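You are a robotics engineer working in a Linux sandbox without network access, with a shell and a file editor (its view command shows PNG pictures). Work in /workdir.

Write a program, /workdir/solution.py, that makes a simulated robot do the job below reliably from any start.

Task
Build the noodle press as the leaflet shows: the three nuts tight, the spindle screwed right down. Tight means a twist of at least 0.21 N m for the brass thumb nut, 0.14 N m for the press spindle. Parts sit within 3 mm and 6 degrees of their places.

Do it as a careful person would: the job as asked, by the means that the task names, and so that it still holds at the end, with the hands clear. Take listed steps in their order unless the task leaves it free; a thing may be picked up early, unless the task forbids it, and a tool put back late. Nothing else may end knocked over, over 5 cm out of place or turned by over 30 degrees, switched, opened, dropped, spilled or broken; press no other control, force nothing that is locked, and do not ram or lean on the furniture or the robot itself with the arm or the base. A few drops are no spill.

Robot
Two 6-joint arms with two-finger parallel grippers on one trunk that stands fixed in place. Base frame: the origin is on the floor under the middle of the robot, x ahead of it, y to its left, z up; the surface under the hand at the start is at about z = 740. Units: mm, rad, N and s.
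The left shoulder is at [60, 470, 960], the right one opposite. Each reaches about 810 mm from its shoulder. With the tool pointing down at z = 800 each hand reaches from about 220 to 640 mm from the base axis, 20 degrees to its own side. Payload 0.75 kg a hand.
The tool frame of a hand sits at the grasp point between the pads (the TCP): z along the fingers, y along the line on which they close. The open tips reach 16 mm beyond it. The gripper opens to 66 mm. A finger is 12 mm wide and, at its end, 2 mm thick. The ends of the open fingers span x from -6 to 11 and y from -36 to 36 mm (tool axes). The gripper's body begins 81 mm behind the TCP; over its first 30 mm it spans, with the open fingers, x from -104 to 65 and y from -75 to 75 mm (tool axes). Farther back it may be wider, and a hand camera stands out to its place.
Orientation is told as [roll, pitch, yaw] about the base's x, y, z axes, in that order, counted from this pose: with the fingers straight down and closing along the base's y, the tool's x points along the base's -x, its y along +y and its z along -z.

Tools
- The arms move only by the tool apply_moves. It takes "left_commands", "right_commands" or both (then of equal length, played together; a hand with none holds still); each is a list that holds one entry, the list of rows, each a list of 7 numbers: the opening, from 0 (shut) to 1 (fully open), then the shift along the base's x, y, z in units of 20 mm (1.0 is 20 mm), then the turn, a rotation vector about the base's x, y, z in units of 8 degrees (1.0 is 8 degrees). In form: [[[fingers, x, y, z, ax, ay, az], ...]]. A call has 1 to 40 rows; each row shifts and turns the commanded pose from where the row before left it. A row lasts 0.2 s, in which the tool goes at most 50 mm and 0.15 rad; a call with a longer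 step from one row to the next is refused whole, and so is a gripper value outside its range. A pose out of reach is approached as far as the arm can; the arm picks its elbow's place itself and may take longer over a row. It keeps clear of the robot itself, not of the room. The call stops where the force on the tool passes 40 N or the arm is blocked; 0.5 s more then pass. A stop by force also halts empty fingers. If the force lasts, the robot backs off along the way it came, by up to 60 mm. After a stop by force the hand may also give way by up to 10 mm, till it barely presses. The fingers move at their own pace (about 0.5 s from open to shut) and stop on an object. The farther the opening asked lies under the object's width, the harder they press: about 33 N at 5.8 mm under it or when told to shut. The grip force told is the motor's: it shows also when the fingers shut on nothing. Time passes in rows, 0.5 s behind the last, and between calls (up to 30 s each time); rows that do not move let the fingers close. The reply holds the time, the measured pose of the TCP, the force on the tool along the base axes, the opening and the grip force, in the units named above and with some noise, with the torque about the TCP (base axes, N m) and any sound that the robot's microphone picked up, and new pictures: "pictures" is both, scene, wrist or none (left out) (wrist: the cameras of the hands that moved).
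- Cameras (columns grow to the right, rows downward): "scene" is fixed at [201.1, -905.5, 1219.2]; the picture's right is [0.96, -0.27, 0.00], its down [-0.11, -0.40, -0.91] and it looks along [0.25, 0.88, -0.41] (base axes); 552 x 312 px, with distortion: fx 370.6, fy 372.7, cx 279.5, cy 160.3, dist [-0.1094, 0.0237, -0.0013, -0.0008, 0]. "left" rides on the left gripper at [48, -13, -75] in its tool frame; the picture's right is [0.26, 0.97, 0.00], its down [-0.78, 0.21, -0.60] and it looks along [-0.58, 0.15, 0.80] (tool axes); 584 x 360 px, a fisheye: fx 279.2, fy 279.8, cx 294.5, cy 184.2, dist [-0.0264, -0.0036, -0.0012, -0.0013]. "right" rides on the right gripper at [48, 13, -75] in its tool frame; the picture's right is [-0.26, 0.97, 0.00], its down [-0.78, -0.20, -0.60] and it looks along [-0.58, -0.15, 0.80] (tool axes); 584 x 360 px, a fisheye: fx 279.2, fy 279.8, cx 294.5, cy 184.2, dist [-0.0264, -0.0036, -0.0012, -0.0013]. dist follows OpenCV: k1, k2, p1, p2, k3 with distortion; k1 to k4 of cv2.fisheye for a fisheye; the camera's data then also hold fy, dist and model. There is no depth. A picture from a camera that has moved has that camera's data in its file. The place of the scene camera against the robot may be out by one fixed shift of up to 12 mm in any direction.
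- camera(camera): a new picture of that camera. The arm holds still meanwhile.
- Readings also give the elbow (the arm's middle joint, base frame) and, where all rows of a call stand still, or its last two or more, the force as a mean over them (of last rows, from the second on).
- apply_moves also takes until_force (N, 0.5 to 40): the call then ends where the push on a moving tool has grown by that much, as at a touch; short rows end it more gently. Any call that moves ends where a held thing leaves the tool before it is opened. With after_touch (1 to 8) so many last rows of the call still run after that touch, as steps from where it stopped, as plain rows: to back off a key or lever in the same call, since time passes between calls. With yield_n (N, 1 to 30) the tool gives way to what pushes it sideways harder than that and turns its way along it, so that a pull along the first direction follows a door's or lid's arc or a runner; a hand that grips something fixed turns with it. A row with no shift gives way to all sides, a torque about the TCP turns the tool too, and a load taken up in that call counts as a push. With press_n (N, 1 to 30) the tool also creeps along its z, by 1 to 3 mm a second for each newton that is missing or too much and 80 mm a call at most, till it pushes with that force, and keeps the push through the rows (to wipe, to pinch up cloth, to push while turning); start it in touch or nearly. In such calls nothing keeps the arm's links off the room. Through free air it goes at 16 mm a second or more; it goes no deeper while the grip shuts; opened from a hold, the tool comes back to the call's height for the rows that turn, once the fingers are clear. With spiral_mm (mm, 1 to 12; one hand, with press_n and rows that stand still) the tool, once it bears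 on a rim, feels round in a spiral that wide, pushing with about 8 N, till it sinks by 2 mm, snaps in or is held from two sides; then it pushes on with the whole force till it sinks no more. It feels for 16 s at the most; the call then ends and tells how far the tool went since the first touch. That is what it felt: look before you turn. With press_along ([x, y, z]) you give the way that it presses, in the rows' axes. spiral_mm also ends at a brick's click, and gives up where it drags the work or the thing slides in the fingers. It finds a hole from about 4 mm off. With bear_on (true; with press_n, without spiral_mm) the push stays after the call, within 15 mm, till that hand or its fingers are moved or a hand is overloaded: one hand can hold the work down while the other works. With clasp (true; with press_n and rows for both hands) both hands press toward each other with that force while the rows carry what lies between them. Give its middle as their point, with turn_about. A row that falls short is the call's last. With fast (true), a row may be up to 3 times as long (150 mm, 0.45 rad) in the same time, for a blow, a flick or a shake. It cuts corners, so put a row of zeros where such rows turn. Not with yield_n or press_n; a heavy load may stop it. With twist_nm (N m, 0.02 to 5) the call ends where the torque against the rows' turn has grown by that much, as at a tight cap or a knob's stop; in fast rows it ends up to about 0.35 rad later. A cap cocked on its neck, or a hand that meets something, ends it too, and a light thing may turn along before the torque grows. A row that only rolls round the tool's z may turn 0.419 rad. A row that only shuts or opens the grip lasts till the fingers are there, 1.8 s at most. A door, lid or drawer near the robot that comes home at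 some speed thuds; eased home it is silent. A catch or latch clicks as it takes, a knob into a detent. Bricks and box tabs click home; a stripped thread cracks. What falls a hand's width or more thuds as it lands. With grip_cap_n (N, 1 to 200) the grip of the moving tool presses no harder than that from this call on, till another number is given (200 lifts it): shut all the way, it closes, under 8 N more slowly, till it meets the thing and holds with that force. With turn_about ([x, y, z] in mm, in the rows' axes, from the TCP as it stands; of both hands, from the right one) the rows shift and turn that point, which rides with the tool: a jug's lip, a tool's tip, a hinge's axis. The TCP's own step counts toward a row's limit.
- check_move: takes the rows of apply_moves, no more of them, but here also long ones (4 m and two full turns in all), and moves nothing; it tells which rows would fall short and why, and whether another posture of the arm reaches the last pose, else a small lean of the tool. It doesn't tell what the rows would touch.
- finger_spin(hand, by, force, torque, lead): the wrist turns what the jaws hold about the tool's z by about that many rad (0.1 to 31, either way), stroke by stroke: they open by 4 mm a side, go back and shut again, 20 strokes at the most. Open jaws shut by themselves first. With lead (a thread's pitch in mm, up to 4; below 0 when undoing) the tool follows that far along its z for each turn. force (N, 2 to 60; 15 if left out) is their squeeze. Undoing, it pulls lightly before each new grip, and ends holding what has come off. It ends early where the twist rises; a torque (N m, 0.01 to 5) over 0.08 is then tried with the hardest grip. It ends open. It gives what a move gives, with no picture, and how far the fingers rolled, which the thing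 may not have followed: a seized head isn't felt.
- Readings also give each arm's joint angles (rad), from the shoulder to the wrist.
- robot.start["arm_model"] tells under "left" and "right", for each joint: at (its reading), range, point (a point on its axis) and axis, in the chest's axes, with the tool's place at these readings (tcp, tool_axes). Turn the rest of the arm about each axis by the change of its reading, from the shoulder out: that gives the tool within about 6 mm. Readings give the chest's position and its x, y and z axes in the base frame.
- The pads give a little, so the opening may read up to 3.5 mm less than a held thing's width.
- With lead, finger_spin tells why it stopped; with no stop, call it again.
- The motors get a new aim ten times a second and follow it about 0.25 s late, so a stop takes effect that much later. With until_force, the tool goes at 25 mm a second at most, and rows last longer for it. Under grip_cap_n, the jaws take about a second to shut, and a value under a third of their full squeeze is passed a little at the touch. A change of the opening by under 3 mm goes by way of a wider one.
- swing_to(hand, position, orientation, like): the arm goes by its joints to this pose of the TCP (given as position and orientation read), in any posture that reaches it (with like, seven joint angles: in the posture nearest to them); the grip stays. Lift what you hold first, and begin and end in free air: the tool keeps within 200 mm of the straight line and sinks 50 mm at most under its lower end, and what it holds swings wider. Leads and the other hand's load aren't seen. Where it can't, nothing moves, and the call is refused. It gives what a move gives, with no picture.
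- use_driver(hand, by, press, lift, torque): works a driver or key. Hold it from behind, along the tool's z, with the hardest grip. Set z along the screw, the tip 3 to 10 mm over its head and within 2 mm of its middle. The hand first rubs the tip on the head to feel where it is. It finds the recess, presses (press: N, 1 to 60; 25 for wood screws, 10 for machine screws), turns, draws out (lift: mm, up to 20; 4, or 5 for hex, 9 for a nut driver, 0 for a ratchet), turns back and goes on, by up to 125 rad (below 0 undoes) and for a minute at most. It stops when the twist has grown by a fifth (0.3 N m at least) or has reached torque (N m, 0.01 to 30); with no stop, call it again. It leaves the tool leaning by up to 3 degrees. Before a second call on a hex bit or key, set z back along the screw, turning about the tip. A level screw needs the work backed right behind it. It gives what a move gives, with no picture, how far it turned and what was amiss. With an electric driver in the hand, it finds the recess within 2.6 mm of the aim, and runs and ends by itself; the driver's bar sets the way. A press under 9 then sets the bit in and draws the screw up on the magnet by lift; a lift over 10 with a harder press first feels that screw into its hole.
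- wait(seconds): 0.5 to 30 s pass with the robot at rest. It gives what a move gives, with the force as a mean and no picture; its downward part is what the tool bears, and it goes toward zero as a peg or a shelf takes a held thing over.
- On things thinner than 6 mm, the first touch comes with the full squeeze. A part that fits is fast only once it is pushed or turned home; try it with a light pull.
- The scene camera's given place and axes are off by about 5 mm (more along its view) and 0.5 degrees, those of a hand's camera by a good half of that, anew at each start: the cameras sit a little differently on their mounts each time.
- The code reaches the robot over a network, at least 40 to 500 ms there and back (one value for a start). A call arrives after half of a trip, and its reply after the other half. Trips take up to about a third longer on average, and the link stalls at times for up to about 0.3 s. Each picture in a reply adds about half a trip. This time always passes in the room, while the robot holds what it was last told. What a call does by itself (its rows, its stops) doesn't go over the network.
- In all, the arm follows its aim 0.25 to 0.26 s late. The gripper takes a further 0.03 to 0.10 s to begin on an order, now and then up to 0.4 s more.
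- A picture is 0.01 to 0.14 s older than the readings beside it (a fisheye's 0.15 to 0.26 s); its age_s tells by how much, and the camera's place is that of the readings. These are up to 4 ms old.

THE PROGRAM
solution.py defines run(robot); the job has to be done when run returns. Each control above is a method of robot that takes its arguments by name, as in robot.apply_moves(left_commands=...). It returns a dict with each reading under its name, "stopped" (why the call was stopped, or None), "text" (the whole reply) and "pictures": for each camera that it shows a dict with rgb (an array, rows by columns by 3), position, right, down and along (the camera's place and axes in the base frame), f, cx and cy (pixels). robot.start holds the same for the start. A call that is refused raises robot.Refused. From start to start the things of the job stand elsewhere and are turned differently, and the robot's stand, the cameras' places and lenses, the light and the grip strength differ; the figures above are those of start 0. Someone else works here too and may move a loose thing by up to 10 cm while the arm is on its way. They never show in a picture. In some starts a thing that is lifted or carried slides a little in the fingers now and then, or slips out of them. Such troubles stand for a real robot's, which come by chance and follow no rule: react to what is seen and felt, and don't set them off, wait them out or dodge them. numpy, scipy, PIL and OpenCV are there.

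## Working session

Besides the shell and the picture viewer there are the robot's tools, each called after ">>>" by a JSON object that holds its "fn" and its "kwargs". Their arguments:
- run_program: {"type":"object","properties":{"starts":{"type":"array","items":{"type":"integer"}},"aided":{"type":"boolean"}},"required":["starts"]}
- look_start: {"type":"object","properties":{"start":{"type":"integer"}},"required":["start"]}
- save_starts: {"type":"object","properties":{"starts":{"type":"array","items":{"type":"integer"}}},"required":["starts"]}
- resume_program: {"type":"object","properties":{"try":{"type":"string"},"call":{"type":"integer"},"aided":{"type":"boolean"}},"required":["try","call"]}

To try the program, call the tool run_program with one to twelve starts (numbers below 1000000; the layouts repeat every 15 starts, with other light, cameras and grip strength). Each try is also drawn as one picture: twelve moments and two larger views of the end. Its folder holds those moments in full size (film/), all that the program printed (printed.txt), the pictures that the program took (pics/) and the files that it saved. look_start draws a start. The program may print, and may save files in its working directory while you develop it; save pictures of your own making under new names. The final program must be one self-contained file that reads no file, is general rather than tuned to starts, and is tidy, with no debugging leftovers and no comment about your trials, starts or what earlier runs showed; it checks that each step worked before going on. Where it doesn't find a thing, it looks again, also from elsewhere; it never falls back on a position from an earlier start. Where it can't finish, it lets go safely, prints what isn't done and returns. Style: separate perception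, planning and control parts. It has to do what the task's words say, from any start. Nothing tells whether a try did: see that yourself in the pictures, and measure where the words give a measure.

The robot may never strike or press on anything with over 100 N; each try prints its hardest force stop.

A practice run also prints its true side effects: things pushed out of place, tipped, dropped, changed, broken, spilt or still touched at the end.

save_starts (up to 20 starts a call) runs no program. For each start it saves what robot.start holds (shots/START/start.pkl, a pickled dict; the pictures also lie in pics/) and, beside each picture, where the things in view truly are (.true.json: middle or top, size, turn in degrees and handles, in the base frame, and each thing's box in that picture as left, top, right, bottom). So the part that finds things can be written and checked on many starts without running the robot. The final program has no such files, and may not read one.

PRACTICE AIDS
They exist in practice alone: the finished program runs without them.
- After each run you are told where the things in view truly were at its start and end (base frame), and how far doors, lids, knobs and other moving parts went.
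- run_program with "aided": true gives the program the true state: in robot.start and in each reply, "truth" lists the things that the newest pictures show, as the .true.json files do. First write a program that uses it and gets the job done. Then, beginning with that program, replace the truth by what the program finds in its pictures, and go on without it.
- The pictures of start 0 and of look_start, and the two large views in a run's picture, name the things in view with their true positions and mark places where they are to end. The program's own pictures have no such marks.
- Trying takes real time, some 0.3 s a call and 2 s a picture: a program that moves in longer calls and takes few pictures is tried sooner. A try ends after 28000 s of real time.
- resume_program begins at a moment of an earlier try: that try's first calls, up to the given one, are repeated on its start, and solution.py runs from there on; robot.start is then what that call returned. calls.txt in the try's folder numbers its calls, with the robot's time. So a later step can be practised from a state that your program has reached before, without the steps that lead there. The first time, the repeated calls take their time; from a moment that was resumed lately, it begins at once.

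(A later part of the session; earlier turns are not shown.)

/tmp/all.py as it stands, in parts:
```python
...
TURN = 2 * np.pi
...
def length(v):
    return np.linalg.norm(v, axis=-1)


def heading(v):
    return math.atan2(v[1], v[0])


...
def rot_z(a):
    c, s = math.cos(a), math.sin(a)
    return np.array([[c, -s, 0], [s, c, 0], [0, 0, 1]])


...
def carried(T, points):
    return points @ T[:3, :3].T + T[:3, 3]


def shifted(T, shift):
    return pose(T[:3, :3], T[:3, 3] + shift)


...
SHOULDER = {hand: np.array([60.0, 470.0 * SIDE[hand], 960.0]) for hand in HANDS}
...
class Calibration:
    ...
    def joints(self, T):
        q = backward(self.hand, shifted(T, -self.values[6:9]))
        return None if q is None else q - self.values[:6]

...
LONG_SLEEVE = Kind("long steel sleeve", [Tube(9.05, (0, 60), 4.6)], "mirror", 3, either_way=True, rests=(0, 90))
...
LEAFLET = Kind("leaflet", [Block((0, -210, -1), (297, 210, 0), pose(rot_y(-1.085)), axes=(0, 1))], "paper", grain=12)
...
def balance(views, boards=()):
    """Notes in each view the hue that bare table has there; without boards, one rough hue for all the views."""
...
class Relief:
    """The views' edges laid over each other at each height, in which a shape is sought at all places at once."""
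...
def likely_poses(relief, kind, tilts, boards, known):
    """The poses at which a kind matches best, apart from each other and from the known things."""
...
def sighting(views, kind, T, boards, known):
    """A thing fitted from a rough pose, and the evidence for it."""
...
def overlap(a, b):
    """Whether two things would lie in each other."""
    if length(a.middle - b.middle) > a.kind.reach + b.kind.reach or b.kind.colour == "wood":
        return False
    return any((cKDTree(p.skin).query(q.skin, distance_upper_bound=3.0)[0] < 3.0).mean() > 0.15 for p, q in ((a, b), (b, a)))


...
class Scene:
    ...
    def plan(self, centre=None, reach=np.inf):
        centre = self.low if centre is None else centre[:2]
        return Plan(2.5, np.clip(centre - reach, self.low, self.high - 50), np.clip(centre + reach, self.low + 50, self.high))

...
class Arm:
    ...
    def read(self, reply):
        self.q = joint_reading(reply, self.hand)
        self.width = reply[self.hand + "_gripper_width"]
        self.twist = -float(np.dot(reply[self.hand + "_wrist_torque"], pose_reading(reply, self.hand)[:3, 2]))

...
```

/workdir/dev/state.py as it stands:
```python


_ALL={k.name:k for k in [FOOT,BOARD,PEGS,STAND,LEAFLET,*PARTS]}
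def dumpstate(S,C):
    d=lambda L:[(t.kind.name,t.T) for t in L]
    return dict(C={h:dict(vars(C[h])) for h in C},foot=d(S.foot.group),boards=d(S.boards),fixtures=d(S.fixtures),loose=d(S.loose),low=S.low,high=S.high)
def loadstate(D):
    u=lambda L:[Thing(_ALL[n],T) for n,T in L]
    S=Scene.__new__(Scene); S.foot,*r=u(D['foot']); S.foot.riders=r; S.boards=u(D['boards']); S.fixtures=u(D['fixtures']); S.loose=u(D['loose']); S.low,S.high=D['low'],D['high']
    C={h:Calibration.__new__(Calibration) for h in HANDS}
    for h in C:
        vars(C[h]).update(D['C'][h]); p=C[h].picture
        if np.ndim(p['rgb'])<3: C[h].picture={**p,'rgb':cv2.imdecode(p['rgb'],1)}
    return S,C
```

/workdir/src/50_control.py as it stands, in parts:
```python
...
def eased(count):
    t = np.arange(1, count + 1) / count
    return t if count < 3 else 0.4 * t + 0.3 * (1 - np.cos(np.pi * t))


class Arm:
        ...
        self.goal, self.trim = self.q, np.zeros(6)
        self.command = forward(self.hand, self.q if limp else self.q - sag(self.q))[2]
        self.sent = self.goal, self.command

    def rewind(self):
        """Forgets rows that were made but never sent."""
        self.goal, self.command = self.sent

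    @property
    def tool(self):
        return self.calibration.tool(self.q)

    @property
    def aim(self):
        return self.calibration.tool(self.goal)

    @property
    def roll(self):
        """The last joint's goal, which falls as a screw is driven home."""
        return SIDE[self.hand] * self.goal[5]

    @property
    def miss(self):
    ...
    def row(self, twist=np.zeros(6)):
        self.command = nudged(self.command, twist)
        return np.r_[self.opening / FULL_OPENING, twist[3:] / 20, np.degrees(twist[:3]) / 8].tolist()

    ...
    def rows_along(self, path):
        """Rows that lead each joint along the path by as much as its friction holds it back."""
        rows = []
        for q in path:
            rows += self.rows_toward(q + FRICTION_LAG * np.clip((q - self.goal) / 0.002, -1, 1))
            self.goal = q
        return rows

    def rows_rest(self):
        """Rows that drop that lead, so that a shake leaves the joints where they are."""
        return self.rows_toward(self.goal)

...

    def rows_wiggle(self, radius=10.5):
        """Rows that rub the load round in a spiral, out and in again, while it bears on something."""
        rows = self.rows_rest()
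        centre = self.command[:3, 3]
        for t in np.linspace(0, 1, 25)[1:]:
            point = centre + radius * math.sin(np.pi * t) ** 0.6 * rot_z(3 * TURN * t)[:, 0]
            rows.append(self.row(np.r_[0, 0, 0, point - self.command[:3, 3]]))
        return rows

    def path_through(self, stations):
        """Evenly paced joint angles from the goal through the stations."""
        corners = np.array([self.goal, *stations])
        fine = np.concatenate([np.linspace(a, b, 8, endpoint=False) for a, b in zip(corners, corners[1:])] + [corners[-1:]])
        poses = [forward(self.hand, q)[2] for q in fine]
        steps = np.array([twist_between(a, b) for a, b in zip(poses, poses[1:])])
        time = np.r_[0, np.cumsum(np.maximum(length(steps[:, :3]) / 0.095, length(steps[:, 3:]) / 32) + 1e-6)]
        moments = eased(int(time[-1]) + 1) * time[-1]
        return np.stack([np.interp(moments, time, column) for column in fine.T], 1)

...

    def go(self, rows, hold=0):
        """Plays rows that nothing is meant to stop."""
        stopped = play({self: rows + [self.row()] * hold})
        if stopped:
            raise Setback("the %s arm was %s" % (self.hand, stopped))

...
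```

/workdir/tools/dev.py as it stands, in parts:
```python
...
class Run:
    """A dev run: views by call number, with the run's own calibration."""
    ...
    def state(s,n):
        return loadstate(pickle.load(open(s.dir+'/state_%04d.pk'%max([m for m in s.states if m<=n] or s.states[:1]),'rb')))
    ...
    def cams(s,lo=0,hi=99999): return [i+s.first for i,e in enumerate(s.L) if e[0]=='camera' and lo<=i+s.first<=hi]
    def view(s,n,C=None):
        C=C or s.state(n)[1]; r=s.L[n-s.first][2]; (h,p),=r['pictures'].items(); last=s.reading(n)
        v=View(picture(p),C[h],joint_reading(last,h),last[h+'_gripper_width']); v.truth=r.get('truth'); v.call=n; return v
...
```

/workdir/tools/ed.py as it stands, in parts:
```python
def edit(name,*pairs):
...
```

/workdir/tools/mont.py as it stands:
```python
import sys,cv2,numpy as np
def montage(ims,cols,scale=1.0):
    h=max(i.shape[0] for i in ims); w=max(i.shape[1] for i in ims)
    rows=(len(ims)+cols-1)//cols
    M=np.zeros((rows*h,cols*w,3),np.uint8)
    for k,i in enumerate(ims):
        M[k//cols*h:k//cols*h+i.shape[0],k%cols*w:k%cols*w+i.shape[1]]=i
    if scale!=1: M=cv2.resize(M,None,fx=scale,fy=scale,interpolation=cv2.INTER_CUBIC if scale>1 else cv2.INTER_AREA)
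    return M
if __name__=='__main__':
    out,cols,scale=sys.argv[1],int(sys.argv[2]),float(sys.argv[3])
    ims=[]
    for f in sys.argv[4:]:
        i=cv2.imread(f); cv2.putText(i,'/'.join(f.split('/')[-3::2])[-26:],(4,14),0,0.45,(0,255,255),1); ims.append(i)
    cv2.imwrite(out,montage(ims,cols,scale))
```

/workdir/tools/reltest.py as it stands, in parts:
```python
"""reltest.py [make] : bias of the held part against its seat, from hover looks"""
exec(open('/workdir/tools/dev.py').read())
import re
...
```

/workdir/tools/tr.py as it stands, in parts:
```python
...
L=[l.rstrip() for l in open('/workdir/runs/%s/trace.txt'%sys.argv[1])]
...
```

View /workdir/view/out.png

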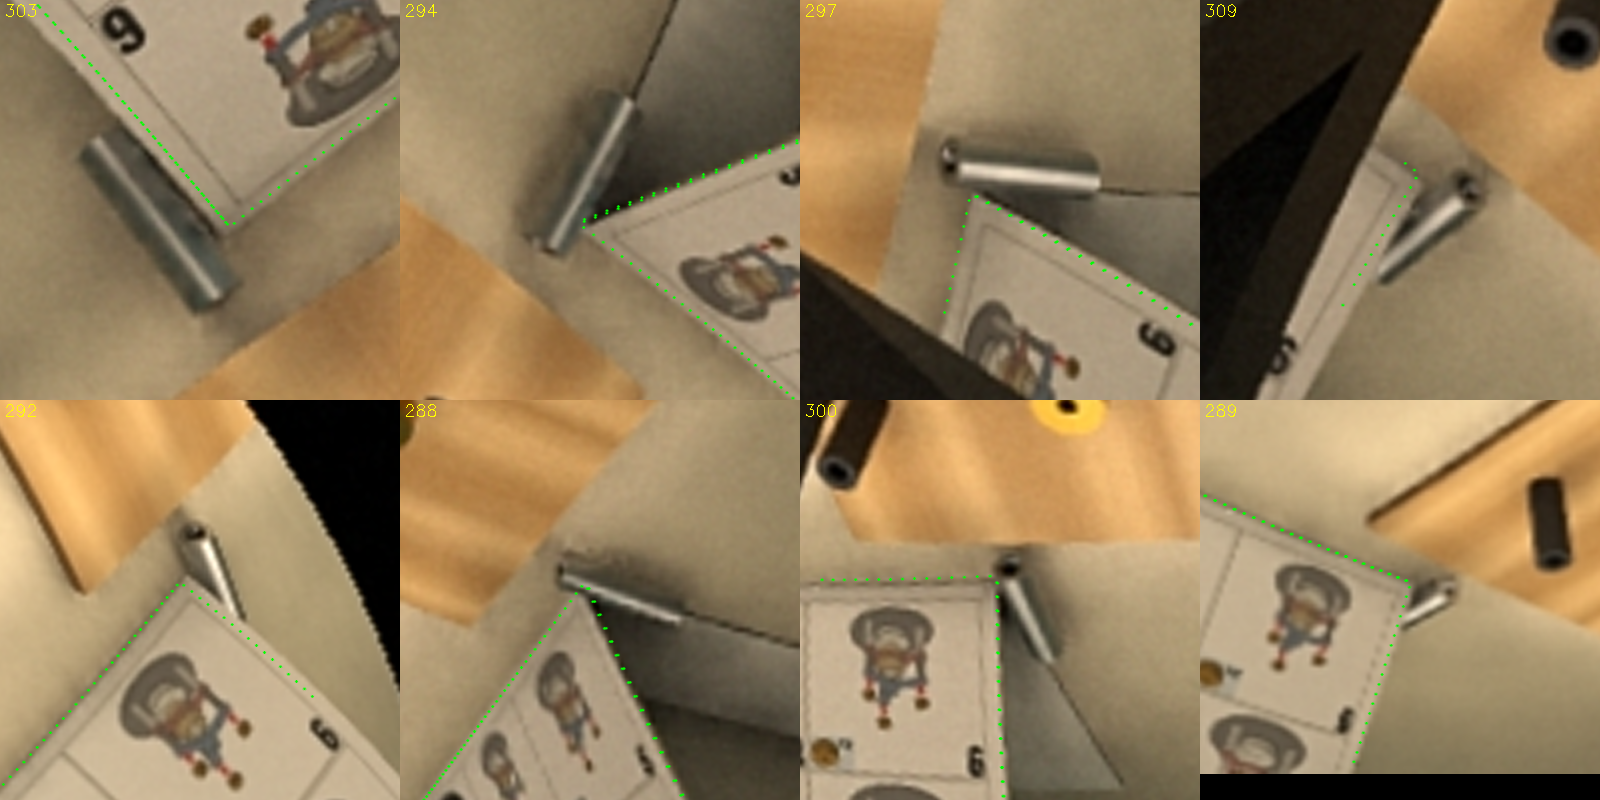

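```bash
cd /workdir; cat > /tmp/a.py <<'E'
exec(open('/workdir/tools/dev.py').read())
R=Run('019_start60'); seen=[]
for i,(nm,k,r) in enumerate(R.L[:300]):
    for t in r.get('truth') or []:
        if 'long' in t['name'] and not any(length(np.subtract(t['centre'],s))<8 for s in seen): seen.append(t['centre']); print(i,t['centre'],t['tilt'],t['yaw'])
S,C=R.state(283); V=[R.view(n,C) for n in R.cams(284,316)]; balance(V,S.boards)
P=np.array([665,203,749.])
rel=Relief(V,S.plan(),S.boards)
for T in likely_poses(rel,LONG_SLEEVE,[90],S.boards,S.things):
    sc,th=sighting(V,LONG_SLEEVE,T,S.boards,S.things); print(carried(T,LONG_SLEEVE.middle),round(sc,2),th.middle,[o.kind.name for o in S.things if overlap(th,o)])
print('nomask')
for T in likely_poses(rel,LONG_SLEEVE,[90],S.boards,[t for t in S.things if t.kind is not LEAFLET]):
    if length(carried(T,LONG_SLEEVE.middle)-P)<30:
        sc,th=sighting(V,LONG_SLEEVE,T,S.boards,S.things); print(carried(T,LONG_SLEEVE.middle),round(sc,2),th.middle,[o.kind.name for o in S.things if overlap(th,o)])
E
OPENBLAS_NUM_THREADS=1 python /tmp/a.py; python tools/tr.py 019_start60 0 | head -24; python tools/tr.py 019_start70 1170-1200 | cut -c1-160
```

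```text
0 [434.0, 130.0, 780.0] 0 -10.0
0 [478.0, 160.0, 780.0] 0 1.0
0 [665.0, 203.0, 749.0] 90 90.0
103 [430.0, 139.0, 780.0] 0 -21.0
249 [386.0, 62.0, 931.0] 0 -31.0
255 [385.0, 62.0, 912.0] 0 -31.0
257 [385.0, 62.0, 890.0] 0 -30.0
258 [385.0, 62.0, 869.0] 0 -30.0
259 [385.0, 63.0, 848.0] 0 -30.0
260 [385.0, 63.0, 827.0] 0 -31.0
261 [385.0, 63.0, 805.0] 0 -31.0
262 [385.0, 63.0, 783.0] 0 -31.0
271 [284.0, -4.0, 932.0] 1 -16.0
274 [284.0, -6.0, 909.0] 1 -18.0
276 [284.0, -5.0, 886.0] 0 -18.0
277 [284.0, -5.0, 865.0] 0 -18.0
278 [284.0, -5.0, 843.0] 0 -18.0
279 [284.0, -5.0, 821.0] 0 -18.0
280 [284.0, -5.0, 798.0] 0 -18.0
281 [284.0, -5.0, 783.0] 0 -18.0
[ 302.5  -297.1   748.78] 0.06 [ 301.93 -297.52  749.5 ] []
[ 297.5  -349.6   748.78] 0.06 [ 299.88 -350.69  750.64] []
[ 302.5  -222.1   748.78] 0.05 [ 301.22 -221.97  749.34] []
[415.   410.4  748.78] 0.07 [416.55 408.45 749.26] []
[597.5  415.4  748.78] 0.0 [598.25 413.07 745.3 ] []
[667.5  215.4  748.78] 0.39 [667.55 216.19 748.85] []
[322.5  350.4  748.78] 0.0 [321.78 351.13 748.02] []
[530.   472.9  748.78] 0.22 [532.08 471.63 750.66] ['red cup holder']
[ 502.5  -309.6   758.78] 0.05 [ 504.65 -309.64  754.64] ['blue bridge']
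nomask
[667.5  215.4  748.78] 0.39 [667.55 216.19 748.85] []
27 44s !! SETBACK not found: long
60 129s !! SETBACK not found: long
93 197s DRAG left 0 (-136,-32,0) (376.1,26.7)
108 241s DRAG left 2 (-8,-24,0) (367.6,19.1)
120 264s CARRY right dish (384.4,-293.4,763.5) t0.0 err(9.4,4.6,2.5) t0 lean 27>27 w3 to (360,7,752) drop 0
165 365s !! SETBACK the dish does not go into its place
264 591s CARRY left long (432.3,146.6,779.7) t0.0 err(2.3,7.6,-0.3) t0 lean 12>12 w18 to (289,1,753) drop 15
283 630s !! SETBACK not found: long
313 680s !! SETBACK not found: long
346 749s !! SETBACK not found: long
379 822s !! SETBACK not found: long
412 894s !! SETBACK not found: long
445 966s !! SETBACK not found: long
478 1040s !! SETBACK not found: long
511 1111s !! SETBACK not found: long
544 1184s !! SETBACK not found: long
632 1420s DRAG left 2 (-16,16,0) (361,11)
863 1986s CARRY left nut (529.3,272.1,759.9) t0.0 err(1.3,10.1,2.9) t0 lean 0>0 w28 to (389,79,884) drop 0
920 2142s !! SETBACK the nut does not go into its place
936 2180s CARRY left nut (535.4,266.1,760.6) t0.0 err(0.4,10.1,3.6) t0 lean 12>12 w28 to (388,79,885) drop 0
993 2336s !! SETBACK the nut does not go into its place
1024 2415s CARRY left nut (536.3,266.3,760.6) t0.0 err(0.3,10.3,3.6) t0 lean 24>24 w28 to (408,-43,884) drop 0
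1088 2587s !! SETBACK the nut does not go into its place
1144 2725s SCREW nut (293,1.9,890.7) t0.3 err(3,6.9,-0.3) t0
1170 2916s stroke [('-2.80', '0.07', 'w27.3', '(-0.7,0,-0.9)(1.3,-0.6,0.7)')] {'twist_nm': 0.19}
1174 2925s close True w27.9 miss (1,1.3,1.4)(0.4,-0.3,-0.4)
1175 2928s stroke [('-2.37', '-0.29', 'w27.5', '(0,0,0)(0,0,0)')] {'twist_nm': 0.19}
1175 2928s stopped: stopped in row 14 (right hand): the torque grew by the amount asked ['-0.29'] {'twist_nm': 0.19}
1182 2943s close True w27.7 miss (0,1.1,4.8)(0.3,-0.2,0.4)
1196 2965s stopped: stopped in row 4 (right hand): the held thing left the tool ['03'] {}
1196 2965s !! SETBACK the right arm was stopped in row 4 (right hand): the held thing left the tool
1196 2965s RECOVER [350.8 -26.8 814. ]
```

```bash
cd /workdir; cp -r src bak/src_1300; ls tools; cat tools/ed.py; cat > /tmp/e1.py <<'E'
exec(open('/workdir/tools/ed.py').read())
edit('/workdir/src/50_control.py',
(('    def rows_wiggle(self, radius=10.5):','    def path_through'),'''    def rows_wiggle(self, radius):
        """Rows that rub the load round while it bears on something, against the outward push that comes with bearing."""
        rows = self.rows_rest()
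        centre = self.command[:3, 3] - self.outwards[0] * 0.25 * max(0.0, self.miss[5])
        for t in np.linspace(0, 1, 13)[1:]:
            point = centre + radius * math.sin(np.pi * t) ** 0.6 * rot_z(2 * TURN * t)[:, 0]
            rows.append(self.row(np.r_[0, 0, 0, point - self.command[:3, 3]]))
        return rows

'''),
('''    def go(self, rows, hold=0):''','''    def rows_up(self, rise, pace=12.0):
        """Rows that lift the tool straight up, as far as the arm reaches."""
        path = [self.calibration.joints(shifted(self.aim, Z * rise * t)) for t in eased(1 + int(rise / pace))] if rise > 0 else []
        return self.rows_along(itertools.takewhile(lambda q: q is not None and q[2] > 0.3, path))

    def go(self, rows, hold=0):'''),
('''    @property
    def miss(self):''','''    @property
    def outwards(self):
        """The level directions away from the shoulder and across that, and the upward one."""
        return rot_z(heading(self.aim[:3, 3] - SHOULDER[self.hand])).T

    @property
    def miss(self):'''))
E
python /tmp/e1.py; grep -n "rows_wiggle" -A9 src/50_control.py | head -30
```

```text
ba.py
base.py
build.py
depths.py
dev.py
ed.py
ep.py
errfit.py
heldtest.py
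hinttest.py
lay.py
lay2.py
modelfit.py
mont.py
plansim.py
raw.py
recal.py
reltest.py
shapes.py
tr.py
truecam.py
vis.py
def edit(name,*pairs):
    p='/workdir/'+(name if '/' in name else 'src/'+name); s=open(p).read()
    for a,b in pairs:
        if isinstance(a,tuple):
            i=s.index(a[0]); j=s.index(a[1],i+1) if a[1] else len(s); s=s[:i]+b+s[j:]
        else:
            assert s.count(a)==1,(s.count(a),a); s=s.replace(a,b)
    open(p,'w').write(s)
92:    def rows_wiggle(self, radius=10.5):
93-        """Rows that rub the load round in a spiral, out and in again, while it bears on something."""
94-        rows = self.rows_rest()
95-        centre = self.command[:3, 3]
96-        for t in np.linspace(0, 1, 25)[1:]:
97-            point = centre + radius * math.sin(np.pi * t) ** 0.6 * rot_z(3 * TURN * t)[:, 0]
98-            rows.append(self.row(np.r_[0, 0, 0, point - self.command[:3, 3]]))
99-        return rows
100-
101-    def path_through(self, stations):Traceback (most recent call last):
  File "/tmp/e1.py", line 2, in <module>
    edit('/workdir/src/50_control.py',
    ~~~~^^^^^^^^^^^^^^^^^^^^^^^^^^^^^^
    (('    def rows_wiggle(self, radius=10.5):','    def path_through'),'''    def rows_wiggle(self, radius):
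    ^^^^^^^^^^^^^^^^^^^^^^^^^^^^^^^^^^^^^^^^^^^^^^^^^^^^^^^^^^^^^^^^^^^^^^^^^^^^^^^^^^^^^^^^^^^^^^^^^^^^^^^^^
    ...<21 lines>...
        @property
        ^^^^^^^^^
        def miss(self):'''))
        ^^^^^^^^^^^^^^^^^^^^
  File "<string>", line 2, in edit
FileNotFoundError: [Errno 2] No such file or directory: '/workdir//workdir/src/50_control.py'
```

```bash
cd /workdir && ls src tools dev bak && wc -l src/* && cat /tmp/e1.py && cat tools/ed.py
```

```text
bak:
src_0815
src_1300

dev:
arm0.py
arm1.py
cal.py
instr.py
log.py
state.py

src:
00_head.py
10_geometry.py
20_models.py
30_view.py
31_sweep.py
32_ground.py
34_parts.py
36_scene.py
40_planning.py
42_drag.py
50_control.py
60_job.py

tools:
ba.py
base.py
build.py
depths.py
dev.py
ed.py
ep.py
errfit.py
heldtest.py
hinttest.py
lay.py
lay2.py
modelfit.py
mont.py
plansim.py
raw.py
recal.py
reltest.py
shapes.py
tr.py
truecam.py
vis.py
    19 src/00_head.py
   211 src/10_geometry.py
   202 src/20_models.py
   224 src/30_view.py
    24 src/31_sweep.py
   141 src/32_ground.py
   163 src/34_parts.py
   157 src/36_scene.py
   435 src/40_planning.py
    87 src/42_drag.py
   182 src/50_control.py
   456 src/60_job.py
  2301 total
exec(open('/workdir/tools/ed.py').read())
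edit('/workdir/src/50_control.py',
(('    def rows_wiggle(self, radius=10.5):','    def path_through'),'''    def rows_wiggle(self, radius):
        """Rows that rub the load round while it bears on something, against the outward push that comes with bearing."""
        rows = self.rows_rest()
        centre = self.command[:3, 3] - self.outwards[0] * 0.25 * max(0.0, self.miss[5])
        for t in np.linspace(0, 1, 13)[1:]:
            point = centre + radius * math.sin(np.pi * t) ** 0.6 * rot_z(2 * TURN * t)[:, 0]
            rows.append(self.row(np.r_[0, 0, 0, point - self.command[:3, 3]]))
        return rows

'''),
('''    def go(self, rows, hold=0):''','''    def rows_up(self, rise, pace=12.0):
        """Rows that lift the tool straight up, as far as the arm reaches."""
        path = [self.calibration.joints(shifted(self.aim, Z * rise * t)) for t in eased(1 + int(rise / pace))] if rise > 0 else []
        return self.rows_along(itertools.takewhile(lambda q: q is not None and q[2] > 0.3, path))

    def go(self, rows, hold=0):'''),
('''    @property
    def miss(self):''','''    @property
    def outwards(self):
        """The level directions away from the shoulder and across that, and the upward one."""
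        return rot_z(heading(self.aim[:3, 3] - SHOULDER[self.hand])).T

    @property
    def miss(self):'''))
def edit(name,*pairs):
    p='/workdir/'+(name if '/' in name else 'src/'+name); s=open(p).read()
    for a,b in pairs:
        if isinstance(a,tuple):
            i=s.index(a[0]); j=s.index(a[1],i+1) if a[1] else len(s); s=s[:i]+b+s[j:]
        else:
            assert s.count(a)==1,(s.count(a),a); s=s.replace(a,b)
    open(p,'w').write(s)
```

```bash
cd /workdir && cat src/50_control.py
```

```text
# ======================================================================================
# Control: rows for soft arms
# ======================================================================================

FRICTION_LAG = np.array([5, 10, 8.5, 2.5, 2.5, 5.5]) * 1e-3
DITHER = np.outer([2, -2, 1.5, -1.5, 1, -1, 0], FRICTION_LAG * [1, 1, -1, 1, -1, 1])
ROW_TURN, ROW_SHIFT, ROW_ROLL, ROWS_PER_CALL = 0.14, 46.0, 0.41, 40


def sag(q):
    """How far the joints hang below their command under the arm's own weight."""
    fore = q[1] + q[2]
    hand = math.sin(fore) * math.cos(q[4]) + math.cos(fore) * math.sin(q[4]) * math.cos(q[3])
    elbow = 5.0 * math.sin(fore) + 0.9 * hand
    return np.array([0, 8.4 * math.sin(q[1] + ELBOW_BEND) + elbow, elbow, 0, 0, 0]) * 2e-3


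def eased(count):
    t = np.arange(1, count + 1) / count
    return t if count < 3 else 0.4 * t + 0.3 * (1 - np.cos(np.pi * t))


class Arm:
    """One arm. `goal` is where its joints are meant to be, `q` where they were read, `twist` the torque against driving a screw."""

    def __init__(self, robot, hand):
        self.robot, self.hand = robot, hand
        self.calibration = Calibration(hand, robot.start)
        self.opening, self.load, self.in_hand, self.parked = FULL_OPENING, None, None, False
        self.read(robot.start)
        self.rebase()

    def read(self, reply):
        self.q = joint_reading(reply, self.hand)
        self.width = reply[self.hand + "_gripper_width"]
        self.twist = -float(np.dot(reply[self.hand + "_wrist_torque"], pose_reading(reply, self.hand)[:3, 2]))

    def rebase(self, limp=False):
        """Takes up the command where a stop has left it."""
        self.goal, self.trim = self.q, np.zeros(6)
        self.command = forward(self.hand, self.q if limp else self.q - sag(self.q))[2]
        self.sent = self.goal, self.command

    def rewind(self):
        """Forgets rows that were made but never sent."""
        self.goal, self.command = self.sent

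    @property
    def tool(self):
        return self.calibration.tool(self.q)

    @property
    def aim(self):
        return self.calibration.tool(self.goal)

    @property
    def roll(self):
        """The last joint's goal, which falls as a screw is driven home."""
        return SIDE[self.hand] * self.goal[5]

    @property
    def miss(self):
        return twist_between(self.aim, self.tool)

    def row(self, twist=np.zeros(6)):
        self.command = nudged(self.command, twist)
        return np.r_[self.opening / FULL_OPENING, twist[3:] / 20, np.degrees(twist[:3]) / 8].tolist()

    def rows_toward(self, q):
        twist = twist_between(self.command, nudged(forward(self.hand, q - sag(q))[2], self.trim))
        count = 1 + int(max(length(twist[:3]) / ROW_TURN, length(twist[3:]) / ROW_SHIFT))
        return [self.row(twist / count) for _ in range(count)]

    def rows_along(self, path):
        """Rows that lead each joint along the path by as much as its friction holds it back."""
        rows = []
        for q in path:
            rows += self.rows_toward(q + FRICTION_LAG * np.clip((q - self.goal) / 0.002, -1, 1))
            self.goal = q
        return rows

    def rows_rest(self):
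        """Rows that drop that lead, so that a shake leaves the joints where they are."""
        return self.rows_toward(self.goal)

    def rows_dither(self):
        """Rows that shake the joints free of their friction."""
        return [row for offset in DITHER for row in self.rows_toward(self.goal + offset)] + [self.row()]

    def rows_wiggle(self, radius=10.5):
        """Rows that rub the load round in a spiral, out and in again, while it bears on something."""
        rows = self.rows_rest()
        centre = self.command[:3, 3]
        for t in np.linspace(0, 1, 25)[1:]:
            point = centre + radius * math.sin(np.pi * t) ** 0.6 * rot_z(3 * TURN * t)[:, 0]
            rows.append(self.row(np.r_[0, 0, 0, point - self.command[:3, 3]]))
        return rows

    def path_through(self, stations):
        """Evenly paced joint angles from the goal through the stations."""
        corners = np.array([self.goal, *stations])
        fine = np.concatenate([np.linspace(a, b, 8, endpoint=False) for a, b in zip(corners, corners[1:])] + [corners[-1:]])
        poses = [forward(self.hand, q)[2] for q in fine]
        steps = np.array([twist_between(a, b) for a, b in zip(poses, poses[1:])])
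        time = np.r_[0, np.cumsum(np.maximum(length(steps[:, :3]) / 0.095, length(steps[:, 3:]) / 32) + 1e-6)]
        moments = eased(int(time[-1]) + 1) * time[-1]
        return np.stack([np.interp(moments, time, column) for column in fine.T], 1)

    def path_to(self, target, pace):
        """Joint angles along the straight line to a tool pose."""
        start = self.aim
        twist = twist_between(start, target)
        count = 1 + int(max(length(twist[:3]) / 0.06, length(twist[3:]) / pace))
        path = [self.calibration.joints(nudged(start, twist * t)) for t in eased(count)]
        if any(q is None for q in path):
            raise Setback("a pose lies out of reach")
        return path

    def rows_line(self, target, pace=16.0):
        return self.rows_along(self.path_to(target, pace))

    def go(self, rows, hold=0):
        """Plays rows that nothing is meant to stop."""
        stopped = play({self: rows + [self.row()] * hold})
        if stopped:
            raise Setback("the %s arm was %s" % (self.hand, stopped))

    def settle(self, rows=(), tolerance=0.6, rounds=3):
        """Plays the rows, then trims the command till the readings meet the goal."""
        rows = list(rows)
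        for _ in range(rounds):
            self.go(rows + self.rows_dither())
            miss, rows = self.miss, []
            aside = miss[3:] + (np.cross(miss[:3], self.tool[:3, :3] @ self.in_hand[:3, 3]) if self.load else 0)
            if length(aside[:2]) < tolerance and abs(miss[5]) < 1.5 + tolerance and length(miss[:3]) < 0.012 * tolerance:
                break
            limit = np.repeat([0.05, 12.0], 3)
            self.trim = np.clip(self.trim - miss * [0.8, 0.8, 0.8, 1, 1, 0.7], -limit, limit)

    def set_opening(self, opening):
        self.opening = min(max(opening, 0.0), FULL_OPENING)
        self.go([self.row()])

    def close_on(self, width):
        """Shuts the fingers, and tells whether they hold something of that width."""
        self.set_opening(0)
        return self.holds(width)

    def holds(self, width):
        return max(1.0, width - 4.5) < self.width < width + 3.0

    def rows_roll(self, angle, pace=ROW_ROLL):
        """Rows that turn the last joint alone; a positive angle drives a screw home."""
        count = 1 + int(abs(angle) / pace)
        self.goal = self.goal + [0, 0, 0, 0, 0, -SIDE[self.hand] * angle]
        return [self.row(np.r_[self.command[:3, 2] * angle / count, 0, 0, 0]) for _ in range(count)]

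    def look(self):
        picture = self.robot.camera(camera=self.hand)["pictures"][self.hand]
        return View(picture, self.calibration, self.q, self.width)


def play(rows, **options):
    """Sends the rows of one or both arms; returns why they were stopped, or None."""
    robot, count = next(iter(rows)).robot, max(len(r) for r in rows.values())
    rows = {arm: r + [arm.row()] * (count - len(r)) for arm, r in rows.items()}
    for first in range(0, count, ROWS_PER_CALL):
        commands = {arm.hand + "_commands": [r[first:first + ROWS_PER_CALL]] for arm, r in rows.items()}
        try:
            reply = robot.apply_moves(**commands, **options)
        except robot.Refused as refusal:
            reply = {**robot.wait(seconds=0.5), "stopped": "refused: %s" % refusal}
        for arm in rows:
            arm.read(reply)
            arm.sent = arm.goal, arm.command
            if reply["stopped"]:
                arm.rebase(limp="now the measured one" in reply["stopped"])
        if reply["stopped"]:
            return reply["stopped"]
    return None
```

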